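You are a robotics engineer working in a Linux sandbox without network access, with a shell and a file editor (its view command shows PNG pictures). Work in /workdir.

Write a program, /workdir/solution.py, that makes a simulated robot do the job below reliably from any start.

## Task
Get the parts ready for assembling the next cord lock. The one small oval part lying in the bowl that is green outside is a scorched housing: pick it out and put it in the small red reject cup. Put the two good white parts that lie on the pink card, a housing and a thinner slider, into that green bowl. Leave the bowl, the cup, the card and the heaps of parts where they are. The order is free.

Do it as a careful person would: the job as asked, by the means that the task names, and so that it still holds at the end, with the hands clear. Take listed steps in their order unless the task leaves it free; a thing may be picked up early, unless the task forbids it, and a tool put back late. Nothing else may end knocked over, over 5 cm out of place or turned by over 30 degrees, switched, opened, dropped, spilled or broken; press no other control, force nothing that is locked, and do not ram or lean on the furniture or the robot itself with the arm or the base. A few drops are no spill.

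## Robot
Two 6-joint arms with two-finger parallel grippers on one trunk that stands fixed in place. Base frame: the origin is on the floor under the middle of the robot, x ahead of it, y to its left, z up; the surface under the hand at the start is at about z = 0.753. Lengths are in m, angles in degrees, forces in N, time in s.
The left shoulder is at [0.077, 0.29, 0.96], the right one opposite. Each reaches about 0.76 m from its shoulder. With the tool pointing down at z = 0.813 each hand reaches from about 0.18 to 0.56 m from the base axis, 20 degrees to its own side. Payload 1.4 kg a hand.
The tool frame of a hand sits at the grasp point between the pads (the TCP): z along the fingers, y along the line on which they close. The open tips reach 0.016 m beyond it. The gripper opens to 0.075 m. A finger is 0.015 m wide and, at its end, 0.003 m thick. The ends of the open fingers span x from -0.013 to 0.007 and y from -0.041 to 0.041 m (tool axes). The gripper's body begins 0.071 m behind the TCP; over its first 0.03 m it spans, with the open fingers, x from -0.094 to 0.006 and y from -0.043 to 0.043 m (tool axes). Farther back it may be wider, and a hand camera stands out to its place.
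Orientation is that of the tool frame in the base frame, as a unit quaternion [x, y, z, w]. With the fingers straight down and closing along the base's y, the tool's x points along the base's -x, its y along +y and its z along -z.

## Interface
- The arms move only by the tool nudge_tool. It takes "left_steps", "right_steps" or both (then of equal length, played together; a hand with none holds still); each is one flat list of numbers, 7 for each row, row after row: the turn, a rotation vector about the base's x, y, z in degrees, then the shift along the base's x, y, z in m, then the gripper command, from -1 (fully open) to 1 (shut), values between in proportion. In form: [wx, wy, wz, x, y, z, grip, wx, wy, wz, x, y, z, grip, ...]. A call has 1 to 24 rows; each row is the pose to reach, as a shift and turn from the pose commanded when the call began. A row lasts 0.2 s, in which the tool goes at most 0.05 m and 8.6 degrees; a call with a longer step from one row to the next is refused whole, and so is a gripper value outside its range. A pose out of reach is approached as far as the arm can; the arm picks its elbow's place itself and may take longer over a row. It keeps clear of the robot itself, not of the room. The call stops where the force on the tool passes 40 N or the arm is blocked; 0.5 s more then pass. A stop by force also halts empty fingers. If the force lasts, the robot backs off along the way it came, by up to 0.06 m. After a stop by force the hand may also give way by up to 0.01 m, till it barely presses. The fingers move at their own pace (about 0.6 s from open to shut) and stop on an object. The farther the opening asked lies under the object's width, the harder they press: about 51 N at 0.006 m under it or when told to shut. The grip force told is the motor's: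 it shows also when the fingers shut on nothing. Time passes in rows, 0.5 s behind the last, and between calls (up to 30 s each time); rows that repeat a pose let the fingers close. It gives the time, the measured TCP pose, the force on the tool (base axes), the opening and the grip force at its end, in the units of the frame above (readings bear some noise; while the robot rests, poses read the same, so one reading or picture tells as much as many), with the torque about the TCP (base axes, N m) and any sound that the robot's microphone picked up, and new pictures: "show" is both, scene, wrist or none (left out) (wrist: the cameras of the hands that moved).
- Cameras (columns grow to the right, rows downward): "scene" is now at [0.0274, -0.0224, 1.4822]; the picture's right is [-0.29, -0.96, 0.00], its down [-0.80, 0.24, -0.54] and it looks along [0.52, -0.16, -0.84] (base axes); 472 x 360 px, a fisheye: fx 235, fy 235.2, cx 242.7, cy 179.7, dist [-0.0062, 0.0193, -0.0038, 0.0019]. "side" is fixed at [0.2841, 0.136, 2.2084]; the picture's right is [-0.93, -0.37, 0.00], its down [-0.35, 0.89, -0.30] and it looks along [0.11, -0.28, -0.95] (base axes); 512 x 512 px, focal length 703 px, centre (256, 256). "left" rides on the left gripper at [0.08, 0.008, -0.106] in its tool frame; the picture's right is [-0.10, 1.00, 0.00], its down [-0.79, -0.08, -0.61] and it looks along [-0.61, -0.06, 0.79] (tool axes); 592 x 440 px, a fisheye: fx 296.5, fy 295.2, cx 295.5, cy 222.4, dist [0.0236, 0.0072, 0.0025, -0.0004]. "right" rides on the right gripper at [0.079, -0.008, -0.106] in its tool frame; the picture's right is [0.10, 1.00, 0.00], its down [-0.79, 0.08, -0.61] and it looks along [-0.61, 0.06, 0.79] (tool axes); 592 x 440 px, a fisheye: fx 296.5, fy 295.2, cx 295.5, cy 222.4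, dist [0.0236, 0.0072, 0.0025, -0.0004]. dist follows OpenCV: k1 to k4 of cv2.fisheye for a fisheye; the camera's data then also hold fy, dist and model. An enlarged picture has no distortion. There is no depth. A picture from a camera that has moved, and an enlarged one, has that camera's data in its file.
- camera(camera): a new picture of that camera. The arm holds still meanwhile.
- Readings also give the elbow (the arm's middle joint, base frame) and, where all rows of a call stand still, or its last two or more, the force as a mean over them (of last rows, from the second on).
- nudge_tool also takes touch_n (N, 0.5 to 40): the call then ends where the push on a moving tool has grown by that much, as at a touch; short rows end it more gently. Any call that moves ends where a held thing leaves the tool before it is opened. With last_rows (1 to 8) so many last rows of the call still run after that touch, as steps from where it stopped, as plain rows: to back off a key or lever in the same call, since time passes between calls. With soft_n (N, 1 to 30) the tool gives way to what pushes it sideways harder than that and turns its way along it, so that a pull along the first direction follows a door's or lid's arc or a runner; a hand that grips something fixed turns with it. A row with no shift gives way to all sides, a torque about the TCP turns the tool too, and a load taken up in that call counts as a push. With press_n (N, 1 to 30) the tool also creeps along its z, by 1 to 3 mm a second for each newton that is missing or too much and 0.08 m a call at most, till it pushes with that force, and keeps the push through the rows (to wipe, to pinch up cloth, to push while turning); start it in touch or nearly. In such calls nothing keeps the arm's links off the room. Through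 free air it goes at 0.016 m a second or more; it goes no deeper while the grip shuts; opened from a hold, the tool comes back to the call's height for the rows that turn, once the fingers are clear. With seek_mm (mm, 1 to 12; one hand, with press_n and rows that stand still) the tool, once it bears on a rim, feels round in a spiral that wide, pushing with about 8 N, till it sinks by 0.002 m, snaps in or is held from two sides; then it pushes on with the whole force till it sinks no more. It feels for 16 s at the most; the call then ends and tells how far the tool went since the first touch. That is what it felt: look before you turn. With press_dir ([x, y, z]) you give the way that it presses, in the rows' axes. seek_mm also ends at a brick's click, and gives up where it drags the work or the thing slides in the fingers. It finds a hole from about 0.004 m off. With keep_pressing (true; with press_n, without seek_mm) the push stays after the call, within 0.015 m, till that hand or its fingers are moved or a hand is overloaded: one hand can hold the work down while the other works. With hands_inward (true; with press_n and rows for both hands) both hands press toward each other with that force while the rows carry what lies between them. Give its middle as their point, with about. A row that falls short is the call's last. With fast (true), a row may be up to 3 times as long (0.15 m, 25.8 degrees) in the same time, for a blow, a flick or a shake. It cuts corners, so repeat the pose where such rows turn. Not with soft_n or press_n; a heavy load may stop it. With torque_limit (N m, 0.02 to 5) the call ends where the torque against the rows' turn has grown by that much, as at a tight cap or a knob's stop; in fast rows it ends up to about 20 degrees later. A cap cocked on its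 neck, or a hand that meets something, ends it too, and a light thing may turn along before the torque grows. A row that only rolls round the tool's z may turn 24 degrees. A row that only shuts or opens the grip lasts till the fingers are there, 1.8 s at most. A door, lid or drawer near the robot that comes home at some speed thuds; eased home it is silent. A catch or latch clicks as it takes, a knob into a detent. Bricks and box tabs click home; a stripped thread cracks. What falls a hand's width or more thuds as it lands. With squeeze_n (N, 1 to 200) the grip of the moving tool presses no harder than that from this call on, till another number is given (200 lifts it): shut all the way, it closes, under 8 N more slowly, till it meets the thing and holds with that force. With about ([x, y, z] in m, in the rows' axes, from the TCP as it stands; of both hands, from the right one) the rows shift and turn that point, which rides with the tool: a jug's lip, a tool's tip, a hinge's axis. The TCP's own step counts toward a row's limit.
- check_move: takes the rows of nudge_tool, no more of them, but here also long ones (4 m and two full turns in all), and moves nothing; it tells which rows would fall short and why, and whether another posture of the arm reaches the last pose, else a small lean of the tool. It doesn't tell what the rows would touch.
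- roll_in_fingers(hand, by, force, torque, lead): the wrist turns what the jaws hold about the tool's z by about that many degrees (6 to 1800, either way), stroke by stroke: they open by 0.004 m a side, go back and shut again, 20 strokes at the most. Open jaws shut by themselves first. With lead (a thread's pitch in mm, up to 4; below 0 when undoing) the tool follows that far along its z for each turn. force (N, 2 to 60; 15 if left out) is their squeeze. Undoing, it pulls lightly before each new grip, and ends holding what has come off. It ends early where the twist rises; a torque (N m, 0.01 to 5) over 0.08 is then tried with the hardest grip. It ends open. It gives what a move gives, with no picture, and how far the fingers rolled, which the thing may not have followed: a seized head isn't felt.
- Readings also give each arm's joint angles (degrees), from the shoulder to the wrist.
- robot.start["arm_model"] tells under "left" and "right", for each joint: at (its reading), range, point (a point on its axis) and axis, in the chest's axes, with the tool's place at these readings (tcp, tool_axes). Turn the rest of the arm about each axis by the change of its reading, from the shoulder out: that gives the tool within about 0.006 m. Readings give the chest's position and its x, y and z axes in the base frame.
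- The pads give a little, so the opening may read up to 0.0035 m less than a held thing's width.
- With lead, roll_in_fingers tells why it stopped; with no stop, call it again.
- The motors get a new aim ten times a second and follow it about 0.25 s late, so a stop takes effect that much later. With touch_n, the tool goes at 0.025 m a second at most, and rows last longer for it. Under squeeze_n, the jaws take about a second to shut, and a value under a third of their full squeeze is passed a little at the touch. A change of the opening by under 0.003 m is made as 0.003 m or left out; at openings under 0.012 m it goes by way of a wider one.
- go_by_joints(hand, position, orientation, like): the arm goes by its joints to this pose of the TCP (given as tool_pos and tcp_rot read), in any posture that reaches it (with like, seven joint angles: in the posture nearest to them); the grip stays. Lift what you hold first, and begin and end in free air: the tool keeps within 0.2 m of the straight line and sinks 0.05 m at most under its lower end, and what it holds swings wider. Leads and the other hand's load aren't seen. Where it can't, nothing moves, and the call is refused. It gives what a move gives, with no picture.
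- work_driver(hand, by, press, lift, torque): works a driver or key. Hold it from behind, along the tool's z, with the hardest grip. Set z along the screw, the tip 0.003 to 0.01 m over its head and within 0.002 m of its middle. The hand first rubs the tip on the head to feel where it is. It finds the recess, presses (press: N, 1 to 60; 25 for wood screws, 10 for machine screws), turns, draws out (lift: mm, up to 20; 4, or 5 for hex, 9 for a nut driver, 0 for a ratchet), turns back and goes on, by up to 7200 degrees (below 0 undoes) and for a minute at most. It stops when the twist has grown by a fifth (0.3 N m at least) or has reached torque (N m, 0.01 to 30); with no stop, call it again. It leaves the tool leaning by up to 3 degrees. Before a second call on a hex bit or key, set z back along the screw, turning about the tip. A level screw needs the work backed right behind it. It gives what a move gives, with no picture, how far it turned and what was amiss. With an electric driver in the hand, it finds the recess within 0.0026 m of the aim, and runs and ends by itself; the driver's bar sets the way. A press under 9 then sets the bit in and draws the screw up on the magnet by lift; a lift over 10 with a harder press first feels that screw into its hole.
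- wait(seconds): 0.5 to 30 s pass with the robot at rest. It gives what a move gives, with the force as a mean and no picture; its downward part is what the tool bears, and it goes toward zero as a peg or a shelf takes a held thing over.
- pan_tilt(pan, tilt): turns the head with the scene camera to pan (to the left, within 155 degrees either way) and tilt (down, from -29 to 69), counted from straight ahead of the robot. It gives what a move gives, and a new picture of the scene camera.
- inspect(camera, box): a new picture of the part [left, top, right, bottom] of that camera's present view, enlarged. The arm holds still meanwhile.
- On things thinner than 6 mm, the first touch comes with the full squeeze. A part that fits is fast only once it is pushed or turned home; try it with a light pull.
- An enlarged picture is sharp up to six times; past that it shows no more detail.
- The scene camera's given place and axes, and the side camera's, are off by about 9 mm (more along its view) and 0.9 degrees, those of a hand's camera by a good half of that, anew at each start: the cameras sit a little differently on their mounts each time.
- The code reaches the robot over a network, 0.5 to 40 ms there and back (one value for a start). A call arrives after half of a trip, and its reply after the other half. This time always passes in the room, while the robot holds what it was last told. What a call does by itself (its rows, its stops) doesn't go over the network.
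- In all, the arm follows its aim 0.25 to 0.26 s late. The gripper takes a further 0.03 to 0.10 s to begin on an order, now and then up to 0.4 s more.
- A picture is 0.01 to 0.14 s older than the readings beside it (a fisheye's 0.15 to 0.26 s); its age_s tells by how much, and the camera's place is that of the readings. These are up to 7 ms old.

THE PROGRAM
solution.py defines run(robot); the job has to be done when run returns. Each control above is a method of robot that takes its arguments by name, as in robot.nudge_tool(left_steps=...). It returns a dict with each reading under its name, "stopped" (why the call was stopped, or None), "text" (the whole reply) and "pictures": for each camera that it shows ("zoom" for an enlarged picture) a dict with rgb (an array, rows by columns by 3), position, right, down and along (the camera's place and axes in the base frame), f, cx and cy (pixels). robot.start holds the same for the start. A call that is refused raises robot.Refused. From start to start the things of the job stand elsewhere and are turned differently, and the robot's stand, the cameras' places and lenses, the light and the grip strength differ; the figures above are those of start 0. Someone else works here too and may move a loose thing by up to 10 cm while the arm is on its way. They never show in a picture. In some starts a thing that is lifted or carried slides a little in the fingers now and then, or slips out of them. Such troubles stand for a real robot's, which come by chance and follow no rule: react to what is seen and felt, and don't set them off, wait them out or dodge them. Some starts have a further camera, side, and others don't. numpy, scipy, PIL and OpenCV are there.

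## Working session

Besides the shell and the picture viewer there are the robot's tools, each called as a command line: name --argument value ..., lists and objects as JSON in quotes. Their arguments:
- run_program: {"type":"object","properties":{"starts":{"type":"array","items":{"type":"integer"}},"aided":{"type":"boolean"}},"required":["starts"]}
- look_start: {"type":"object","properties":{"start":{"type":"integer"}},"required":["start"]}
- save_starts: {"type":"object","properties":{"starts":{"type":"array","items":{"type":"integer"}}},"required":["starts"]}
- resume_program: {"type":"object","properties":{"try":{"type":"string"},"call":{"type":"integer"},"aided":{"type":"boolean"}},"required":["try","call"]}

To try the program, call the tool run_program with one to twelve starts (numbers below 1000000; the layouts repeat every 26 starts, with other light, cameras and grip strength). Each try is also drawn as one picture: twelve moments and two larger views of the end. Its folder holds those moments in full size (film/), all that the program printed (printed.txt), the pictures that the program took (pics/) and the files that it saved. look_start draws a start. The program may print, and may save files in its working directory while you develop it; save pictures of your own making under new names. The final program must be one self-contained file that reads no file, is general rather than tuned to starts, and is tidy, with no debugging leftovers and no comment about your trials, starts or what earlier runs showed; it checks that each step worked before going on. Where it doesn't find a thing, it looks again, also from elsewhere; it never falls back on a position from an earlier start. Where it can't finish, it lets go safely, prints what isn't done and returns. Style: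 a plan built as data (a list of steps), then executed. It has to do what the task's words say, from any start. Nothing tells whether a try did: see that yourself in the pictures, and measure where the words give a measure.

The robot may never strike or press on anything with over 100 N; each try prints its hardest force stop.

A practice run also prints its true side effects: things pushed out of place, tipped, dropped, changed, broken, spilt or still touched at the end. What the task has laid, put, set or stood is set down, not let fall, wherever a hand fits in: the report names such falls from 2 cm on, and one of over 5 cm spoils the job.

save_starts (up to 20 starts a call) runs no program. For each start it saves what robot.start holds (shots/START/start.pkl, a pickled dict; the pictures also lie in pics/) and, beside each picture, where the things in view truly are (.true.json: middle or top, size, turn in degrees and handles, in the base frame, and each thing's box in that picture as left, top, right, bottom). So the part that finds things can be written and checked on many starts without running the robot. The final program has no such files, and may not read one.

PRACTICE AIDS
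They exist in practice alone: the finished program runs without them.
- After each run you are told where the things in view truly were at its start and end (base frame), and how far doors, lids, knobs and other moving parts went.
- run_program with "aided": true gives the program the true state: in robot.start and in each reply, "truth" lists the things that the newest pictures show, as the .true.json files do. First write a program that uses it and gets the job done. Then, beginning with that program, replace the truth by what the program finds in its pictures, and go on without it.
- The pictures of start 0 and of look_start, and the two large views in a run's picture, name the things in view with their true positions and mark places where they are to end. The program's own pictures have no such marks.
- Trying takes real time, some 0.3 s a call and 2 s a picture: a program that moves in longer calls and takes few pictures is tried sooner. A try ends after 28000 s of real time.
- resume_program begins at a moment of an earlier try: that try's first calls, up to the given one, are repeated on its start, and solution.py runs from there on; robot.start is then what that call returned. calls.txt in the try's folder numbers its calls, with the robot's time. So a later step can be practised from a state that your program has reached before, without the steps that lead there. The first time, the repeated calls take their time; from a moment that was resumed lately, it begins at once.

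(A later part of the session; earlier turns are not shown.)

View /workdir/dev/m1.png

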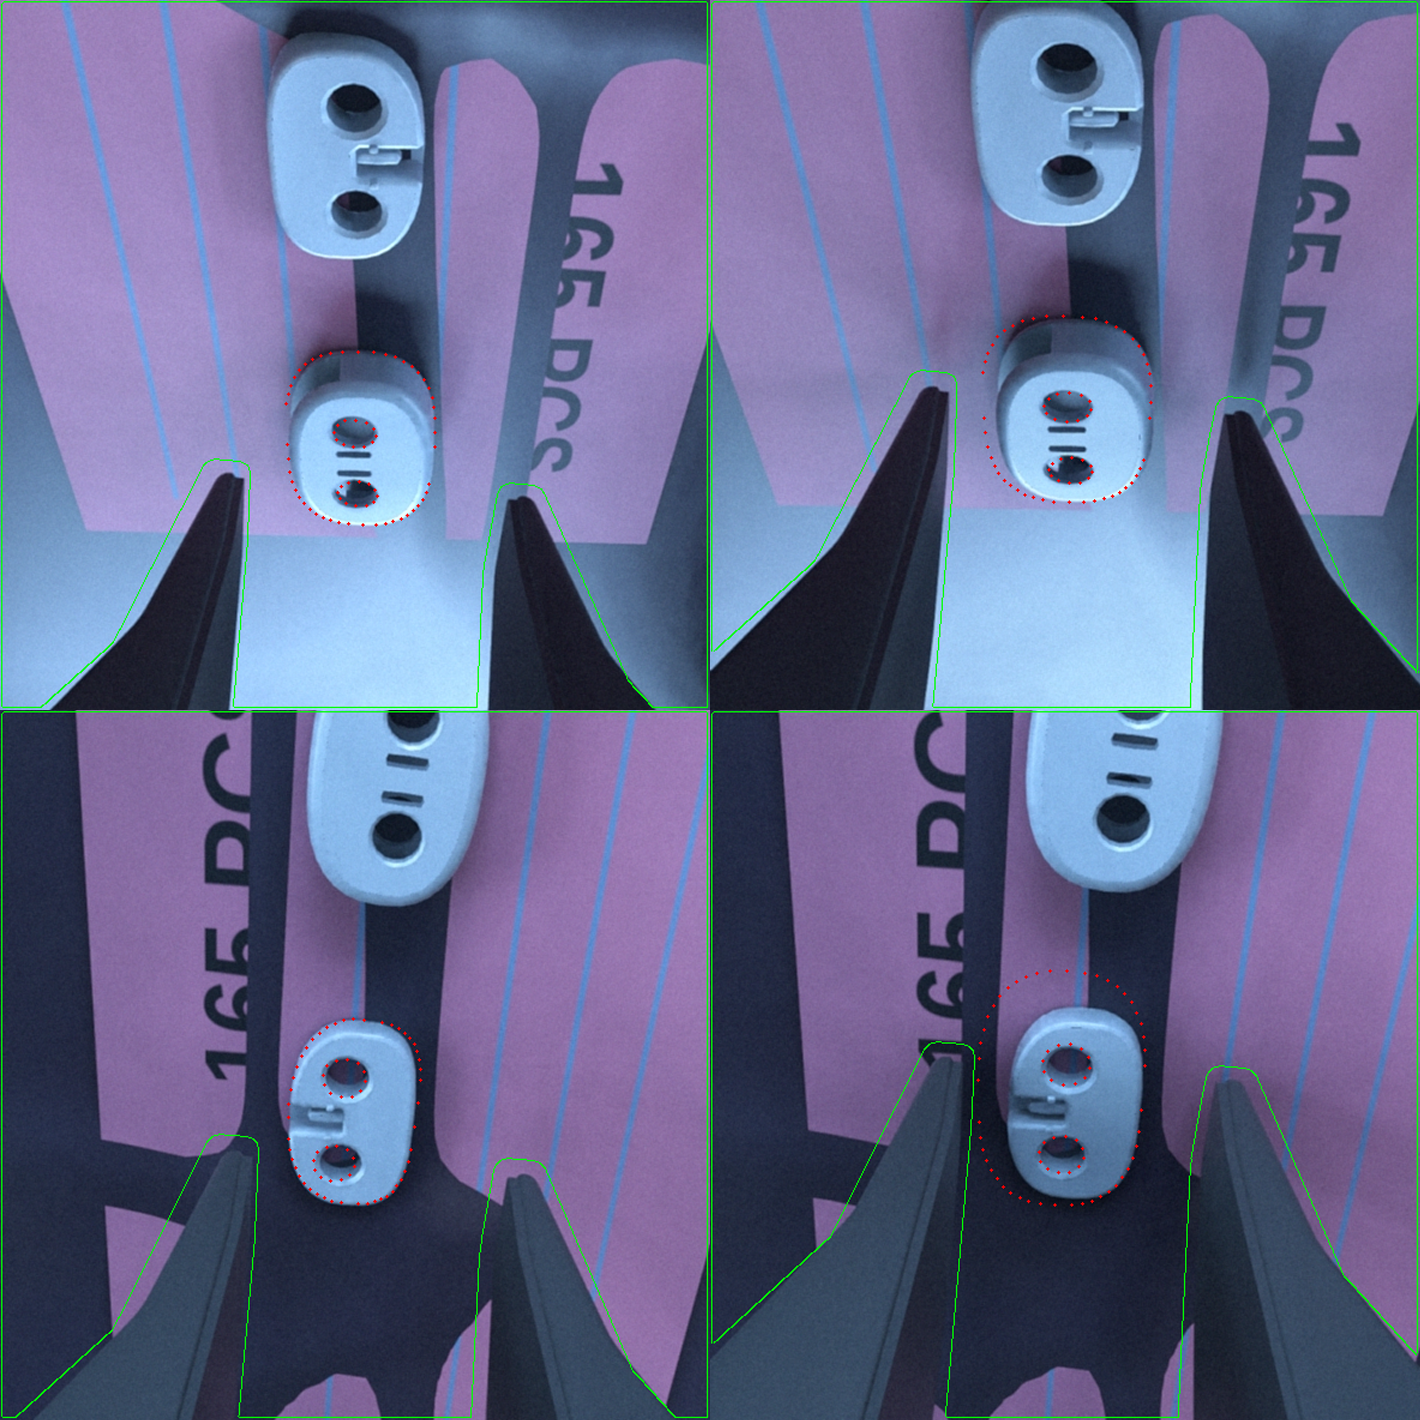

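```bash
cd /workdir; wc -l src/*; cat src/a_head.py; cat src/d_arm.py
```

```text
  182 src/a_head.py
  281 src/b_vision.py
  146 src/c_parts.py
  324 src/d_arm.py
  321 src/e_job.py
 1254 total
"""Get the parts ready for the next cord lock.

The scorched housing goes from the green bowl into the red cup; the good housing and the
slider go from the pink card into the bowl.  The arms' readings are off by millimetres and
degrees, so every picture of a hand camera is levelled on the rims and the card's edges, and
the parts are measured in it against the fingertips.  Lengths are in m, angles in radians.
"""
import copy
from dataclasses import dataclass, replace
from functools import cache
from itertools import product

import cv2
import numpy as np
from scipy.ndimage import map_coordinates, uniform_filter1d
from scipy.optimize import least_squares, minimize
from scipy.spatial.transform import Rotation

DEG = np.pi / 180
UP = np.array([0.0, 0.0, 1.0])
TABLE = 0.75
GROUND = TABLE + 0.001      # what a part lies on outside the vessels


# ---------------------------------------------------------------- the things of the job

@dataclass(frozen=True)
class Vessel:
    """A round vessel, white inside.  Heights count from the table."""
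    name: str
    radius: float          # of the white inside, at the rim
    height: float
    floor: float
    floor_radius: float
    wall: tuple            # middle line of the wall as (radius, height) points
    hue: tuple             # direction of the outside's colour in (red, blue) tone
    berth: float           # how far aside of the middle a part is laid, to leave room for another


@dataclass(frozen=True)
class Card:
    name: str
    length: float
    width: float
    height: float


@dataclass(frozen=True)
class Part:
    """A flat oval part with two cord holes."""
    name: str
    length: float
    width: float
    height: float
    roundness: tuple       # of its two long sides: 1 for an ellipse, less for squarer corners
    hole_shift: float      # of the holes, toward the first of these sides
    scorched: bool = False


BOWL = Vessel("green bowl", 0.0614, 0.050, 0.008, 0.026,
              ((0.028, 0.006), (0.046, 0.022), (0.061, 0.048)), (-0.7, -0.7), 0.01)
CUP = Vessel("red cup", 0.0381, 0.0365, 0.007, 0.031,
             ((0.035, 0.002), (0.037, 0.034)), (1.0, 0.0), 0.0)
CARD = Card("pink card", 0.1267, 0.076, 0.001)
HOUSING = Part("good housing", 0.0256, 0.0169, 0.0062, (0.8, 0.78), -0.0004)
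SCORCHED = replace(HOUSING, name="scorched housing", scorched=True)
SLIDER = Part("slider", 0.0226, 0.0144, 0.004, (0.9, 0.64), 0.0015)
REJECT = replace(SLIDER, name="earlier reject")
VESSELS = (BOWL, CUP)
LANDMARKS = (BOWL, CUP, CARD)
HOLE_RADIUS, HOLE_OFFSET = 0.0024, 0.0056


@dataclass(frozen=True)
class Spot:
    """Where a part lies: its middle, the direction of its length and what it lies on."""
    part: Part
    xy: np.ndarray
    yaw: float
    level: float
    vessel: Vessel = None
    score: float = 0.0

    def gap(self, points):
        """How far plane points lie outside the part."""
        along, across = np.moveaxis(spin(points - self.xy, -self.yaw), -1, 0)
        straight = (self.part.length - self.part.width) / 2
        return np.hypot(np.maximum(np.abs(along) - straight, 0), across) - self.part.width / 2


# ---------------------------------------------------------------- geometry

def turn(vector):
    return Rotation.from_rotvec(vector).as_matrix()


def turn_vector(matrix):
    return Rotation.from_matrix(matrix).as_rotvec()


def heading(angle):
    return np.stack([np.cos(angle), np.sin(angle)], axis=-1)


def spin(points, angle):
    """Plane points turned about the origin."""
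    c, s = np.cos(angle), np.sin(angle)
    return np.asarray(points) @ np.array([[c, s], [-s, c]])


def at_level(xy, z):
    xy = np.asarray(xy, float)
    return np.concatenate([xy, np.full(xy.shape[:-1] + (1,), z)], axis=-1)


def circle(middle, radius, count):
    return np.asarray(middle)[:2] + radius * heading(np.linspace(0, 2 * np.pi, count, endpoint=False))


def distance(a, b):
    return float(np.linalg.norm(np.asarray(a)[:2] - np.asarray(b)[:2]))


def unit(vectors):
    return vectors / (np.linalg.norm(vectors, axis=-1, keepdims=True) + 1e-12)


def oval(part, count=48, inset=0.0):
    """Outline of a part, its length along x."""
    ring = heading(np.linspace(0, 2 * np.pi, count, endpoint=False))
    power = np.where(ring[:, 1:] > 0, *part.roundness)
    return np.sign(ring) * np.abs(ring) ** power * (np.array([part.length, part.width]) / 2 - inset)


def outline(thing, place):
    """Points on a vessel's rim or the card's edge at place (x, y, yaw), with inward normals."""
    if isinstance(thing, Vessel):
        inward = -heading(np.linspace(0, 2 * np.pi, int(thing.radius * 1300), endpoint=False))
        points = -inward * thing.radius
    else:
        half = np.array([thing.length, thing.width]) / 2
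        points, inward = [], []
        for normal in np.array([(1, 0), (-1, 0), (0, 1), (0, -1)]):
            edge = half * np.abs(normal[::-1])
            for share in np.linspace(-0.94, 0.94, int(edge.max() * 500)):
                points.append(-normal * half + share * edge)
                inward.append(normal)
        points, inward = spin(points, place[2]), spin(inward, place[2])
    return at_level(points + place[:2], TABLE + thing.height), at_level(inward, 0.0)


# ---------------------------------------------------------------- the gripper's shape (tool frame)

HEEL = np.array([0.006, 0.0, 0.016])        # corner of the fingertip on the camera's side
FINGER = np.array([(0.016, -0.005, 0.003), (-0.016, -0.032, 0.008),
                   (-0.040, -0.054, 0.020), (-0.060, -0.090, 0.030)])   # z, far x, thickness
APEX = np.array([0.0055, 0.0012, 0.0155])   # what the hand camera sees as a finger's point


def finger_points(opening, side, depths):
    """Points on the two faces of one finger at the given tool z."""
    far, thick = (np.interp(-depths, -FINGER[:, 0], FINGER[:, i]) for i in (1, 2))
    return np.array([(x, side * (opening / 2 + y), z)
                     for z, far_x, t in zip(depths, far, thick)
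                     for x in np.linspace(far_x, HEEL[0], 6) for y in (0.0, t)])


def box_points(low, high, count=5):
    axes = [np.linspace(a, b, count) for a, b in zip(low, high)]
    return np.stack(np.meshgrid(*axes), axis=-1).reshape(-1, 3)


BODY = box_points((-0.094, -0.050, -0.105), (0.006, 0.050, -0.062))
CAMERA_POD = box_points((0.060, -0.026, -0.130), (0.104, 0.026, -0.094), 4)


@cache
def hand_points(opening):
    depths = np.arange(FINGER[0, 0], FINGER[-1, 0], -0.004)
    return np.vstack([finger_points(opening, side, depths) for side in (-1, 1)] + [BODY, CAMERA_POD])


# ---------------------------------------------------------------- the arms

HOVER = TABLE + BOWL.height + 0.03      # fingertips at this height pass over the vessels
WIDEST = 0.075
SQUEEZE = 20.0


class Mishap(Exception):
    """A step didn't work; looking again and repeating it may help."""


class Chain:
    """An arm's joints, worked out for many postures at once."""

    def __init__(self, start, side):
        model, chest = start["arm_model"][side], np.transpose(start["chest axes"])
        self.used = np.linalg.norm(model["axis"], axis=1) > 0.5
        self.home = np.array(model["at"])[self.used] * DEG
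        self.limits = np.array(model["range"])[self.used].T * DEG
        self.points = np.array(model["point"])[self.used] @ chest.T + start["chest position"]
        self.axes = unit(np.array(model["axis"])[self.used] @ chest.T)
        self.tcp = chest @ model["tcp"] + start["chest position"]
        self.tool = Rotation.from_matrix(chest @ np.transpose(model["tool_axes"])).as_matrix()

    def forward(self, joints):
        """The tool's positions and rotations, and a point and the direction of each joint's axis."""
        rotation, shift, points, axes = np.tile(np.eye(3), (len(joints), 1, 1)), 0.0, [], []
        for point, axis, angles in zip(self.points, self.axes, (joints - self.home).T):
            points.append(rotation @ point + shift)
            axes.append(rotation @ axis)
            rotation = rotation @ turn(np.outer(angles, axis))
            shift = points[-1] - rotation @ point
        return rotation @ self.tcp + shift, rotation @ self.tool, np.stack(points, 1), np.stack(axes, 1)

    def solve(self, positions, rotations):
        """Joint angles for the poses, and whether they reach them."""
        joints = np.tile(self.home, (len(positions), 1))
        for _ in range(30):
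            position, rotation, points, axes = self.forward(joints)
            miss = np.hstack([positions - position, 0.2 * turn_vector(rotations @ rotation.swapaxes(1, 2))])
            effect = np.concatenate([np.cross(axes, position[:, None] - points), 0.2 * axes], axis=2)
            step = np.linalg.solve(effect @ effect.swapaxes(1, 2) + 1e-4 * np.eye(6), effect @ miss[..., None])[..., 0]
            joints = np.clip(joints + step / np.maximum(np.abs(step).max(axis=1, keepdims=True) / 0.4, 1), *self.limits)
        return joints, np.linalg.norm(miss, axis=1) < 0.001

    def strain(self, positions, rotations):
        """A cost for poses near the stretched arm or a joint's stop; infinite for those beyond."""
        joints, reached = self.solve(positions, rotations)
        room = np.minimum(joints - self.limits[0], self.limits[1] - joints) / DEG
        cost = (np.maximum(40 - room[:, 2], 0) / 15) ** 2 + (np.maximum(15 - room.min(axis=1), 0) / 8) ** 2
        return np.where(reached & (room.min(axis=1) > 4) & (room[:, 2] > 12), cost, np.inf)


class Arm:
    """One arm.  Its poses are its readings, corrected by what its camera has shown of the table."""

    def __init__(self, robot, side):
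        self.robot, self.side = robot, side
        self.chain = Chain(robot.start, side)
        self.tilt, self.rise = np.eye(3), 0.0
        self.mount = np.zeros(3)            # shift of the camera, in the tool frame
        self.levelled = self.calibrated = self.parked = False
        self.grip = -1.0
        self.reply = robot.start
        self.eye = View(robot.start["pictures"][side])      # the camera, in the tool frame
        self.eye.position = (self.eye.position - self.position) @ self.rotation
        self.eye.axes = self.rotation.T @ self.eye.axes

    def reading(self, name):
        return np.array(self.reply[f"{self.side}_{name}"], float)

    @property
    def position(self):
        return self.reading("tool_pos") + self.rise * UP

    @property
    def rotation(self):
        return self.tilt @ Rotation.from_quat(self.reading("tcp_rot")).as_matrix()

    @property
    def opening(self):
        return float(self.reading("opening"))

    @property
    def holding(self):
        return self.grip == 1.0 and self.opening > 0.0015

    @property
    def tip_height(self):
        ends = np.vstack([finger_points(self.opening, side, FINGER[:1, 0]) for side in (-1, 1)])
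        return (ends @ self.rotation[2]).min() + self.position[2]

    def as_read(self, positions, rotations):
        return positions - self.rise * UP, self.tilt.T @ rotations

    def correct(self, error):
        self.tilt = turn([error[0], error[1], 0.0]) @ self.tilt
        self.rise += error[2]
        self.levelled = True

    def view(self, picture):
        """A picture of this hand's camera, placed as the hand is, with the gripper masked."""
        view, position, rotation = View(picture), self.position, self.rotation
        view.position = position + self.tilt @ (view.position - self.reading("tool_pos")) + rotation @ self.mount
        view.axes, view.pivot = self.tilt @ view.axes, position
        margin = int(view.focal[0] * (0.008 if self.calibrated else 0.035))
        for side, depths in product((-1, 1), (FINGER[:2, 0], FINGER[1:, 0])):
            view.hide(finger_points(self.opening, side, depths) @ rotation.T + position, margin)
        view.hide(BODY @ rotation.T + position, 3 * margin)
        return view

    def zoom(self, points):
        """An enlarged view of these points; None if they are out of sight."""
        box = frame(self.eye, (points - self.position) @ self.rotation - self.mount)
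        return box and self.view(self.robot.inspect(camera=self.side, box=box)["pictures"]["zoom"])

    def calibrate(self):
        """Shift the camera's mount so that the fingertips, seen against white, are where they belong."""
        rotation = self.rotation
        tips = np.array([APEX * (1, side, 1) + (0, side * self.opening / 2, 0) for side in (-1, 1)])
        tips = tips @ rotation.T + self.position
        view = self.zoom(np.vstack([tips + 0.02 * axis for axis in (*rotation.T, *-rotation.T)]))
        pixels = [find_apex(view, tip, tip - 0.01 * rotation[:, 2]) for tip in tips]
        if any(pixel is None for pixel in pixels):
            return
        per_metre = view.focal[0] / np.linalg.norm(tips[0] - view.position)
        fit = least_squares(lambda shift: np.append((view.project(tips - rotation @ shift) - pixels) / per_metre / 0.0004,
                                                    shift / 0.004), np.zeros(3), x_scale=0.001)
        if fit.cost < 8:
            self.mount, self.calibrated = fit.x, True

    def play(self, shifts, turns, **options):
        """Go through shifts and turns that count from the pose as it is now."""
        self.parked = False
        shift, rotation = np.zeros(3), np.eye(3)
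        for first in range(0, len(shifts), 16):
            rows = [[*turn_vector(turns[i] @ rotation.T) / DEG, *(shifts[i] - shift), self.grip]
                    for i in range(len(shifts))[first:first + 16]]
            steps = [float(value) for row in rows + rows[-1:] * 2 for value in row]
            self.reply = self.robot.nudge_tool(**{f"{self.side}_steps": steps}, **options)
            if self.reply["stopped"]:
                raise Mishap(f"the {self.side} arm stopped: {self.reply['stopped']}")
            shift, rotation = shifts[first + len(rows) - 1], turns[first + len(rows) - 1]

    def nudge(self, shift, twist=(0.0, 0.0, 0.0), pace=0.015, **options):
        count = int(max(np.linalg.norm(shift) / pace, np.linalg.norm(twist) / (5 * DEG))) + 1
        shares = np.arange(1, count + 1)[:, None] / count
        self.play(shares * shift, turn(shares * twist), **options)

    def miss(self, pose):
        return pose[0] - self.position, turn_vector(pose[1] @ self.rotation.T)

    def settle(self, pose, tolerance):
        """Go straight to a pose, and on by what is missing while friction holds the arm back."""
        for _ in range(6):
            shift, twist = self.miss(pose)
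            if np.linalg.norm(shift * (1, 1, 0.5)) < tolerance and np.linalg.norm(twist) < 2 * DEG + 5 * tolerance:
                return
            self.nudge(shift, twist)
        if np.linalg.norm(self.miss(pose)[0]) > 0.012:
            raise Mishap(f"the {self.side} arm doesn't get to its place")

    def lift(self, height=HOVER):
        for _ in range(4):
            if self.tip_height < height - 0.006:
                self.nudge(UP * (height + 0.006 - self.tip_height), pace=0.012)

    def travel(self, pose):
        """Rise clear, then swing the joints evenly to a pose without sinking on the way."""
        self.lift()
        shift, twist = self.miss(pose)
        if np.linalg.norm(shift) > 0.03 or np.linalg.norm(twist) > 10 * DEG:
            start = self.reading("joint angles")[self.chain.used] * DEG
            goal = self.chain.solve(*self.as_read(pose[0][None], pose[1][None]))[0][0]
            positions, rotations = self.chain.forward(np.linspace(start, goal, 201))[:2]
            positions[:, 2] = np.maximum(positions[:, 2], np.linspace(*positions[[0, -1], 2], 201))
            turned = np.linalg.norm(turn_vector(rotations[1:] @ rotations[:-1].swapaxes(1, 2)), axis=1)
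            moved = np.linalg.norm(np.diff(positions, axis=0), axis=1)
            rows = np.cumsum(np.maximum(moved / (0.02 if self.holding else 0.035), turned / (6 * DEG)))
            marks = 1 + np.searchsorted(rows, np.linspace(0, rows[-1], int(rows[-1]) + 2)[1:])
            self.play(positions[marks] - positions[0], rotations[marks] @ rotations[0].T)
        self.settle(pose, 0.005)

    def touch_down(self, pose):
        """Step down toward a pose, keeping over it, till the hand no longer follows."""
        top, pressed = self.position[2], 0.0
        for _ in range(14):
            shift, twist = self.miss(pose)
            before, free = self.position[2], shift[2] < -0.003 and pressed == 0.0
            self.nudge(np.append(shift[:2] * free, -0.006), twist * free, pace=0.004)
            sunk = before - self.position[2]
            pressed = pressed + 0.006 - sunk if sunk < 0.0025 else 0.0
            if pressed > (0.008 if top - self.position[2] > 0.005 else 0.022):
                break
        if abs(self.miss(pose)[0][2]) > 0.012:
            raise Mishap(f"the {self.side} hand meets the ground at a wrong height")

    def open(self, width):
        grip = 1 - 2 * width / WIDEST
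        if grip != self.grip:
            self.grip = grip
            self.nudge(np.zeros(3))

    def shut(self):
        self.grip = 1.0
        self.nudge(np.zeros(3), squeeze_n=SQUEEZE)

    def park(self):
        """Go up and to this arm's own side, out of the other's way and the head camera's view."""
        if not self.parked:
            self.travel(tool_poses(np.array([0.25, 0.42 * np.sign(self.chain.points[0, 1]), 1.01]), 0.0, 0.0))
            self.parked = True


# ---------------------------------------------------------------- choosing how to hold the hand

LEANS = np.arange(0, 46, 5) * DEG
PINCH = (0.006, 0.0058, 0.0053, 0.0042, 0.003, 0.0022, 0.0015, 0.0009, 0.0005, 0.0)     # heel to the pads' middle


def tool_poses(point, yaw, lean):
    """Poses that pinch at a point on the ground, the fingers leaning forward along the yaw."""
    rotation = Rotation.from_euler("ZY", np.stack([yaw, np.negative(lean)], axis=-1)).as_matrix() * (-1, 1, -1)
    ahead = heading(yaw) * np.interp(lean, LEANS, PINCH)[..., None]
    return point - rotation @ HEEL - at_level(ahead, 0.0), rotation


@dataclass(frozen=True)
class Stance:
    """How a hand stands at a spot, with its fingers opened so far."""
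    arm: Arm
    yaw: float
    lean: float
    opening: float
    offset: np.ndarray
    cost: float

    def pose(self, xy, z):
        return tool_poses(at_level(xy[:2] + self.offset, z), self.yaw, self.lean)


@dataclass(frozen=True)
class Load:
    """A part in the fingers: its length's angle to the hand's yaw, and how it was taken."""
    part: Part
    angle: float
    lean: float
    width: float


def wall_gap(points, inside, places):
    """For each set of points, its least gap to the vessels; it dips into the one named, if any."""
    height, gap = points[..., 2] - TABLE, np.ones(points.shape[:-1])
    for vessel in (vessel for vessel in VESSELS if vessel in places):
        radius = np.linalg.norm(points[..., :2] - places[vessel][:2], axis=-1)
        radii, heights = np.transpose(vessel.wall)
        aside = np.interp(height, heights, radii) - radius if vessel is inside else radius - vessel.radius
        gap = np.minimum(gap, np.maximum(height - vessel.height, aside - 0.002))
    return gap.min(axis=-1)


def part_gap(points, others):
    """For each set of points, its least gap to the parts at these spots."""
    gap = np.ones(points.shape[:-1])
    for other in others:
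        gap = np.minimum(gap, np.maximum(points[..., 2] - other.level - other.part.height, other.gap(points[..., :2])))
    return gap.min(axis=-1)


def best_stance(arm, spot, options, places, others=(), load=None):
    """The cheapest of the options (yaw, lean, opening, cost) at a spot, or None.

    With a load, the stance also gets the offset from the spot at which there is most room."""
    yaws, leans, openings, costs = np.transpose(options)
    point = at_level(spot.xy, spot.level)
    positions, rotations = tool_poses(point, yaws, leans)
    costs = costs + np.maximum(*(arm.chain.strain(*arm.as_read(positions + rise * UP, rotations))
                                 for rise in (0.0, HOVER - spot.level)))
    berths, berth_costs, best = np.zeros((1, 2)), 0.0, None
    if load and spot.vessel:
        berths = np.array(list(product(np.linspace(-0.015, 0.015, 7), np.linspace(-0.015, 0.015, 9))))
        berth_costs = (berths[:, 0] / 0.025) ** 2 + ((np.abs(berths[:, 1]) - spot.vessel.berth) / 0.01) ** 2
    for i in np.argsort(costs):
        if costs[i] >= (best.cost if best else np.inf):
            break
        points = hand_points(openings[i]) @ rotations[i].T + positions[i]
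        offsets = at_level(spin(berths, yaws[i] + (load.angle if load else 0.0)), 0.0)[:, None]
        if load:
            points = np.vstack([points, point + at_level(spin(oval(load.part, 16), yaws[i] + load.angle), 0.0)])
        walls, parts = wall_gap(points + offsets, spot.vessel, places), part_gap(points + offsets, others)
        camera = positions[i] + rotations[i] @ arm.eye.position + 0.01 * UP
        sight = wall_gap(np.linspace(point + FACE * UP, camera, 40), spot.vessel, places)
        total = (costs[i] + berth_costs + (np.maximum(0.005 - walls, 0) / 0.002) ** 2
                 + (np.clip(0.004 - parts, 0, 0.008) / 0.0025) ** 2
                 + np.clip(1 - sight / 0.008, 0, 2) * (0.5 if load else 3.0) + np.where(walls < -0.001, np.inf, 0))
        if total.min() < (best.cost if best else np.inf):
            best = Stance(arm, yaws[i], leans[i], openings[i], offsets[total.argmin(), 0, :2], total.min())
    return best


def grasp_options(spot):
    """Ways to take a part, across its width if possible."""
    return [(spot.yaw + (quarter * 90 + skew) * DEG, lean,
             (spot.part.length if quarter % 2 else spot.part.width) + 0.013,
             (lean / (20 * DEG)) ** 2 * (1.6 if quarter % 2 else 1.0) + 2.0 * (quarter % 2) + (skew / 12) ** 2)
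            for quarter, skew, lean in product(range(4), (-12, -6, 0, 6, 12), LEANS)]


def free_options(arm, xy, opening, lean=0.0, swing=0):
    """Ways to hold the hand at any yaw; best is that lean, and that swing (degrees) from straight out."""
    outward = np.arctan2(*(xy[:2] - arm.chain.points[0, :2])[::-1])
    return [(outward + angle * DEG, each, opening,
             ((each - lean) / (20 * DEG)) ** 2 + ((angle - swing) / (30 if swing else 80)) ** 2)
            for angle, each in product(range(-90, 91, 15), LEANS)]


def lookout(arm, xy, swing=0, height=0.125):
    """The cost of a pose that points at a place on the table from that height, and the pose."""
    yaws, leans, _, costs = np.transpose(free_options(arm, xy, 0.0, swing=swing))
    positions, rotations = tool_poses(at_level(xy[:2], TABLE), yaws, leans)
    positions = positions - rotations[:, :, 2] * (height / np.cos(leans))[:, None]
    costs = costs + arm.chain.strain(*arm.as_read(positions, rotations))
    best = costs.argmin()
    return costs[best], (positions[best], rotations[best])
```

```bash
cd /workdir; cat src/e_job.py
```

```text
# ---------------------------------------------------------------- the job

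OVERLOOKS = ((0.43, -0.05), (0.33, -0.30), (0.40, 0.25), (0.62, -0.15))     # together they cover the arms' reach
LOW = 0.016         # height of the fingertips over the ground for the last look before they touch
STRAY = 0.16        # farthest that a part may be from where it was last known


class GiveUp(Exception):
    """A step can't be done."""


class Job:
    """What is known of the table, and the skills that the plan's steps call."""

    def __init__(self, robot):
        self.robot = robot
        self.arms = [Arm(robot, side) for side in ("right", "left")]
        self.places, self.spots, self.neighbours = {}, {}, []
        self.cloth = np.zeros(3)
        self.load = None

    # ---- looking

    def overlook(self, wanted):
        """Find landmarks with the head camera, and with the hands' where it shows too little."""
        for arm in self.arms:
            arm.park()
        missing, head = set(wanted), self.robot.start["pictures"]["scene"]["position"]
        for xy in map(np.array, OVERLOOKS):
            pan, tilt = np.arctan2(xy[1], xy[0]), np.arctan2(head[2] - TABLE, distance(xy, head))
            reply = self.robot.pan_tilt(pan=float(pan / DEG), tilt=float(min(tilt / DEG, 68)))
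            box = frame(View(reply["pictures"]["scene"]), at_level(circle(xy, 0.3, 12), TABLE))
            view = View(self.robot.inspect(camera="scene", box=box)["pictures"]["zoom"]).balance(xy)
            places = find_landmarks(view, {}, xy, np.array([0.2 * DEG, 0.2 * DEG, 0.002]))[1]
            self.places.update({thing: places[thing] for thing in missing & set(places)})
            missing -= set(places)
            if not missing:
                return
        for xy in map(np.array, OVERLOOKS):
            self.go_look(xy, xy, height=0.2)
            missing -= set(self.look(forget=missing))
            if not missing:
                return
        raise GiveUp("not found: " + ", ".join(thing.name for thing in missing))

    def look(self, forget=()):
        """Level the working arm on a picture of its camera; gives the landmarks that it shows."""
        arm = self.arm
        view = arm.view(self.robot.camera(camera=arm.side)["pictures"][arm.side]).balance(arm.position)
        doubt = np.array([1.2 * DEG, 1.2 * DEG, 0.005] if arm.levelled else [3 * DEG, 3 * DEG, 0.01])
        known = {thing: place for thing, place in self.places.items() if thing not in forget}
        error, places = find_landmarks(view, known, arm.position, doubt)
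        if places:
            arm.correct(error)
        self.places.update(places)
        self.cloth = view.cloth
        return places

    def close_view(self, xy, reach, level):
        view = self.arm.zoom(at_level(circle(xy, reach + 0.025, 12), level))
        if view:
            view.cloth = self.cloth
        return view

    def parts_near(self, xy, reach, level):
        view = self.close_view(xy, reach, level)
        return find_parts(view, self.places, xy, reach, level) if view else []

    def track(self, spot):
        """Measure a part again from close by; it keeps its spot where the fingers or a rim hide it."""
        view = self.close_view(spot.xy, 0.012, spot.level)
        return view and track_part(view, spot, 0.012) or spot

    def take_over(self, arm):
        for other in self.arms:
            if other is not arm:
                other.park()
        self.arm = arm

    def go_look(self, xy, then, swing=0, height=0.125):
        """Bring a camera over a place, with the arm that is best placed for it and for what follows."""
        offers = [(*lookout(arm, xy, swing, height), arm) for arm in ([self.arm] if self.load else self.arms)]
        cost, pose, arm = min(offers, key=lambda offer: offer[0] + min(lookout(offer[2], then)[0], 20)
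                              + 0.5 * (offer[2] is not self.arm))
        if np.isfinite(cost):
            self.take_over(arm)
            arm.travel(pose)

    def visit(self, thing, then):
        """Look at a landmark from above, following it if it has been moved."""
        for swing in (0, 60, -60, None, 0):
            if swing is None:
                self.overlook([thing])
                continue
            for _ in range(3):
                expected = self.places[thing][:2]
                self.go_look(expected, then, swing)
                if thing not in self.look():
                    break
                if distance(self.places[thing], expected) < 0.035:
                    return
        raise GiveUp(f"the {thing.name} can't be seen from near")

    def floor_of(self, thing, part=None):
        """The middle of a vessel's floor, or of the card, as a spot."""
        if thing is CARD:
            return Spot(part, self.places[thing][:2], 0.0, GROUND)
        return Spot(part, self.places[thing][:2], 0.0, TABLE + thing.floor, thing)

    def pick_out(self, part, xy, reach, level):
        """The part's spot, if the working arm's camera shows it near a place."""
        spots = self.parts_near(xy, reach, level)
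        for spot in spots:
            self.spots.setdefault(spot.part, spot)
        found = min((spot for spot in spots if spot.part == part), key=lambda spot: distance(spot.xy, xy), default=None)
        if found:
            self.spots[part] = found
            self.neighbours = [spot for spot in self.neighbours if distance(spot.xy, xy) > reach]
            self.neighbours += [spot for spot in spots if spot is not found]
        return found

    def locate(self, part, source, target):
        """Seek a part where it was last known, then all round that place and from other sides."""
        last, then = self.spots.get(part), self.places[target]
        home = last.vessel if last else source
        self.neighbours = []
        if home:
            self.visit(home, then)
            last = self.floor_of(home)
            found = self.pick_out(part, last.xy, 0.06 if home is CARD else 0.035, last.level)
            if found:
                return found
        for swing, height in ((0, 0.14), (70, 0.17), (-70, 0.17), (0, 0.22)):
            self.go_look(last.xy, then, swing, height)
            self.look()
            for xy in (last.xy, *circle(last.xy, STRAY - 0.06, 6)):
                found = self.pick_out(part, xy, 0.06, GROUND)
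                if found:
                    return found
            for vessel in VESSELS:
                if swing == 0 and distance(self.places[vessel], last.xy) < STRAY + vessel.radius:
                    self.visit(vessel, then)
                    found = self.pick_out(part, self.places[vessel][:2], 0.035, TABLE + vessel.floor)
                    if found:
                        return found
        raise GiveUp(f"the {part.name} can't be seen")

    def sight(self, spot, reach):
        """Measure a part again from where the hand is now."""
        found = self.pick_out(spot.part, spot.xy, reach, spot.level)
        if not found:
            raise Mishap(f"the {spot.part.name} isn't seen where it lay")
        return found

    def calibrate(self):
        """Find how the hand camera sits from where it sees the fingertips against the white bowl."""
        arm = self.arm
        arm.open(0.032)
        for swing in (0, 45, -45):
            cost, pose = lookout(arm, self.places[BOWL], swing)
            if arm.calibrated or not np.isfinite(cost):
                continue
            if not arm.levelled:
                arm.travel(pose)
                self.look()
            spot = self.floor_of(BOWL)
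            stance = best_stance(arm, replace(spot, level=HOVER), free_options(arm, spot.xy, 0.032, swing=swing), {})
            if stance is None:
                continue
            ahead = 0.025 - (HOVER - TABLE - BOWL.height) * np.tan(32 * DEG + stance.lean)
            arm.travel(stance.pose(spot.xy + ahead * heading(stance.yaw), HOVER))
            arm.calibrate()

    # ---- handling

    def plan_release(self, arm, spot, load, others=()):
        options = free_options(arm, spot.xy, round(load.width + 0.008, 3), load.lean)
        return best_stance(arm, spot, options, self.places, others, load)

    def plan_grasp(self, spot, target, arms):
        """The cheapest grasp, counting in how well that arm then reaches the target."""
        offers = []
        for arm in arms:
            grasp = best_stance(arm, spot, grasp_options(spot), self.places, self.neighbours)
            if grasp:
                load = Load(spot.part, spot.yaw - grasp.yaw, grasp.lean, grasp.opening - 0.013)
                release = self.plan_release(arm, self.floor_of(target), load)
                offers.append((grasp.cost + (release.cost if release else 50) + 0.7 * (arm is not self.arm), grasp))
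        if not offers:
            raise Mishap(f"no hand gets at the {spot.part.name}")
        return min(offers, key=lambda offer: offer[0])[1]

    def pick_up(self, spot, target):
        grasp = self.plan_grasp(spot, target, self.arms)
        arm = grasp.arm
        self.take_over(arm)
        if not arm.calibrated:
            self.calibrate()
        if not arm.levelled:
            self.go_look(spot.xy, spot.xy)
            self.look()
        for reach in (0.05, 0.035):
            arm.open(grasp.opening)
            arm.travel(grasp.pose(spot.xy, HOVER))
            self.look()
            before, spot = (grasp, spot), self.sight(spot, reach)
            grasp = self.plan_grasp(spot, target, [arm])
            if distance(spot.xy, before[1].xy) < 0.012 and np.cos(grasp.yaw - before[0].yaw) > 0.97:
                break
        arm.open(grasp.opening)
        arm.travel(grasp.pose(spot.xy, HOVER))
        arm.settle(grasp.pose(spot.xy, spot.level + LOW), 0.003)
        spot, lead = self.track(spot), np.zeros(2)
        for attempt in range(4):
            if attempt:
                arm.lift(spot.level + LOW)
            aim = spot.xy + lead
            arm.touch_down(grasp.pose(aim, spot.level))
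            arm.rise += spot.level - arm.tip_height
            lead = 0.7 * arm.miss(grasp.pose(aim, spot.level))[0][:2] + 0.3 * lead
            spot = self.track(spot)
            along, across = spin(arm.miss(grasp.pose(spot.xy, spot.level))[0][:2], -grasp.yaw)
            if abs(along) < 0.0025 and abs(across) < 0.004:
                break
        arm.shut()
        if not arm.holding:
            raise Mishap(f"the fingers missed the {spot.part.name}")
        self.load = Load(spot.part, round((spot.yaw - grasp.yaw) / (np.pi / 2)) * np.pi / 2, grasp.lean, arm.opening)
        arm.lift()

    def set_down(self, stance, spot):
        arm, part = self.arm, self.load.part
        arm.touch_down(stance.pose(spot.xy, spot.level))
        self.spots[part], self.load = replace(spot, part=part, xy=spot.xy + stance.offset), None
        arm.open(stance.opening)
        arm.lift()

    def put_in(self, vessel):
        """Carry the load over a vessel and lay it on a free part of the floor."""
        arm, others = self.arm, []
        for near in (False, False, True):
            spot = self.floor_of(vessel)
            stance = self.plan_release(arm, spot, self.load, others)
            if stance is None:
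                raise Mishap(f"the {arm.side} hand doesn't reach into the {vessel.name}")
            arm.travel(stance.pose(spot.xy, HOVER))
            if vessel not in self.look():
                self.visit(vessel, spot.xy)
            elif distance(self.places[vessel], spot.xy) < 0.02:
                break
        else:
            raise Mishap(f"the {vessel.name} isn't where it was")
        spot = self.floor_of(vessel)
        stance = self.plan_release(arm, spot, self.load, self.parts_near(spot.xy, 0.028, spot.level)) or stance
        arm.travel(stance.pose(spot.xy, HOVER))
        if vessel not in self.look() or distance(self.places[vessel], spot.xy) > 0.01:
            raise Mishap(f"the {vessel.name} isn't where it was")
        spot = self.floor_of(vessel)
        arm.settle(stance.pose(spot.xy, TABLE + vessel.height + 0.008), 0.003)
        arm.settle(stance.pose(spot.xy, spot.level + LOW), 0.003)
        if not arm.holding:
            raise Mishap(f"the {self.load.part.name} has left the fingers")
        self.set_down(stance, spot)

    def recover(self):
        """After a mishap: note where a lost part fell, and get the hand clear."""
        arm = self.arm
        if self.load and not arm.holding:
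            self.spots[self.load.part] = Spot(self.load.part, arm.position[:2], 0.0, GROUND)
            self.load = None
        if arm.grip == 1.0 and not self.load:
            arm.open(0.03)
        arm.lift()

    # ---- the plan's steps

    def survey(self):
        self.overlook(LANDMARKS)

    def bring(self, part, source, target):
        """See to it that a part lies in the target vessel; it is done when it has been seen there."""
        shaken = False
        for _ in range(14):
            try:
                if shaken:
                    self.recover()
                    shaken = False
                if self.load:
                    self.put_in(target)
                elif self.locate(part, source, target).vessel is target:
                    return
                else:
                    self.pick_up(self.spots[part], target)
            except Mishap as mishap:
                print(f"Trying again: {mishap}.")
                shaken = True
        raise GiveUp("too many tries")

    def withdraw(self):
        for arm in self.arms:
            arm.park()


PLAN = [
    ("find the bowl, the cup and the card", Job.survey),
    ("put the scorched housing in the red cup", Job.bring, SCORCHED, BOWL, CUP),
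    ("put the good housing in the green bowl", Job.bring, HOUSING, CARD, BOWL),
    ("put the slider in the green bowl", Job.bring, SLIDER, CARD, BOWL),
    ("take the hands away", Job.withdraw),
]


def run(robot):
    job, undone = Job(robot), []
    for words, action, *things in PLAN:
        try:
            action(job, *things)
        except (GiveUp, Mishap, robot.Refused) as reason:
            undone.append(f"{words} ({reason})")
    print("Not done: " + "; ".join(undone) if undone else "Done.")
```

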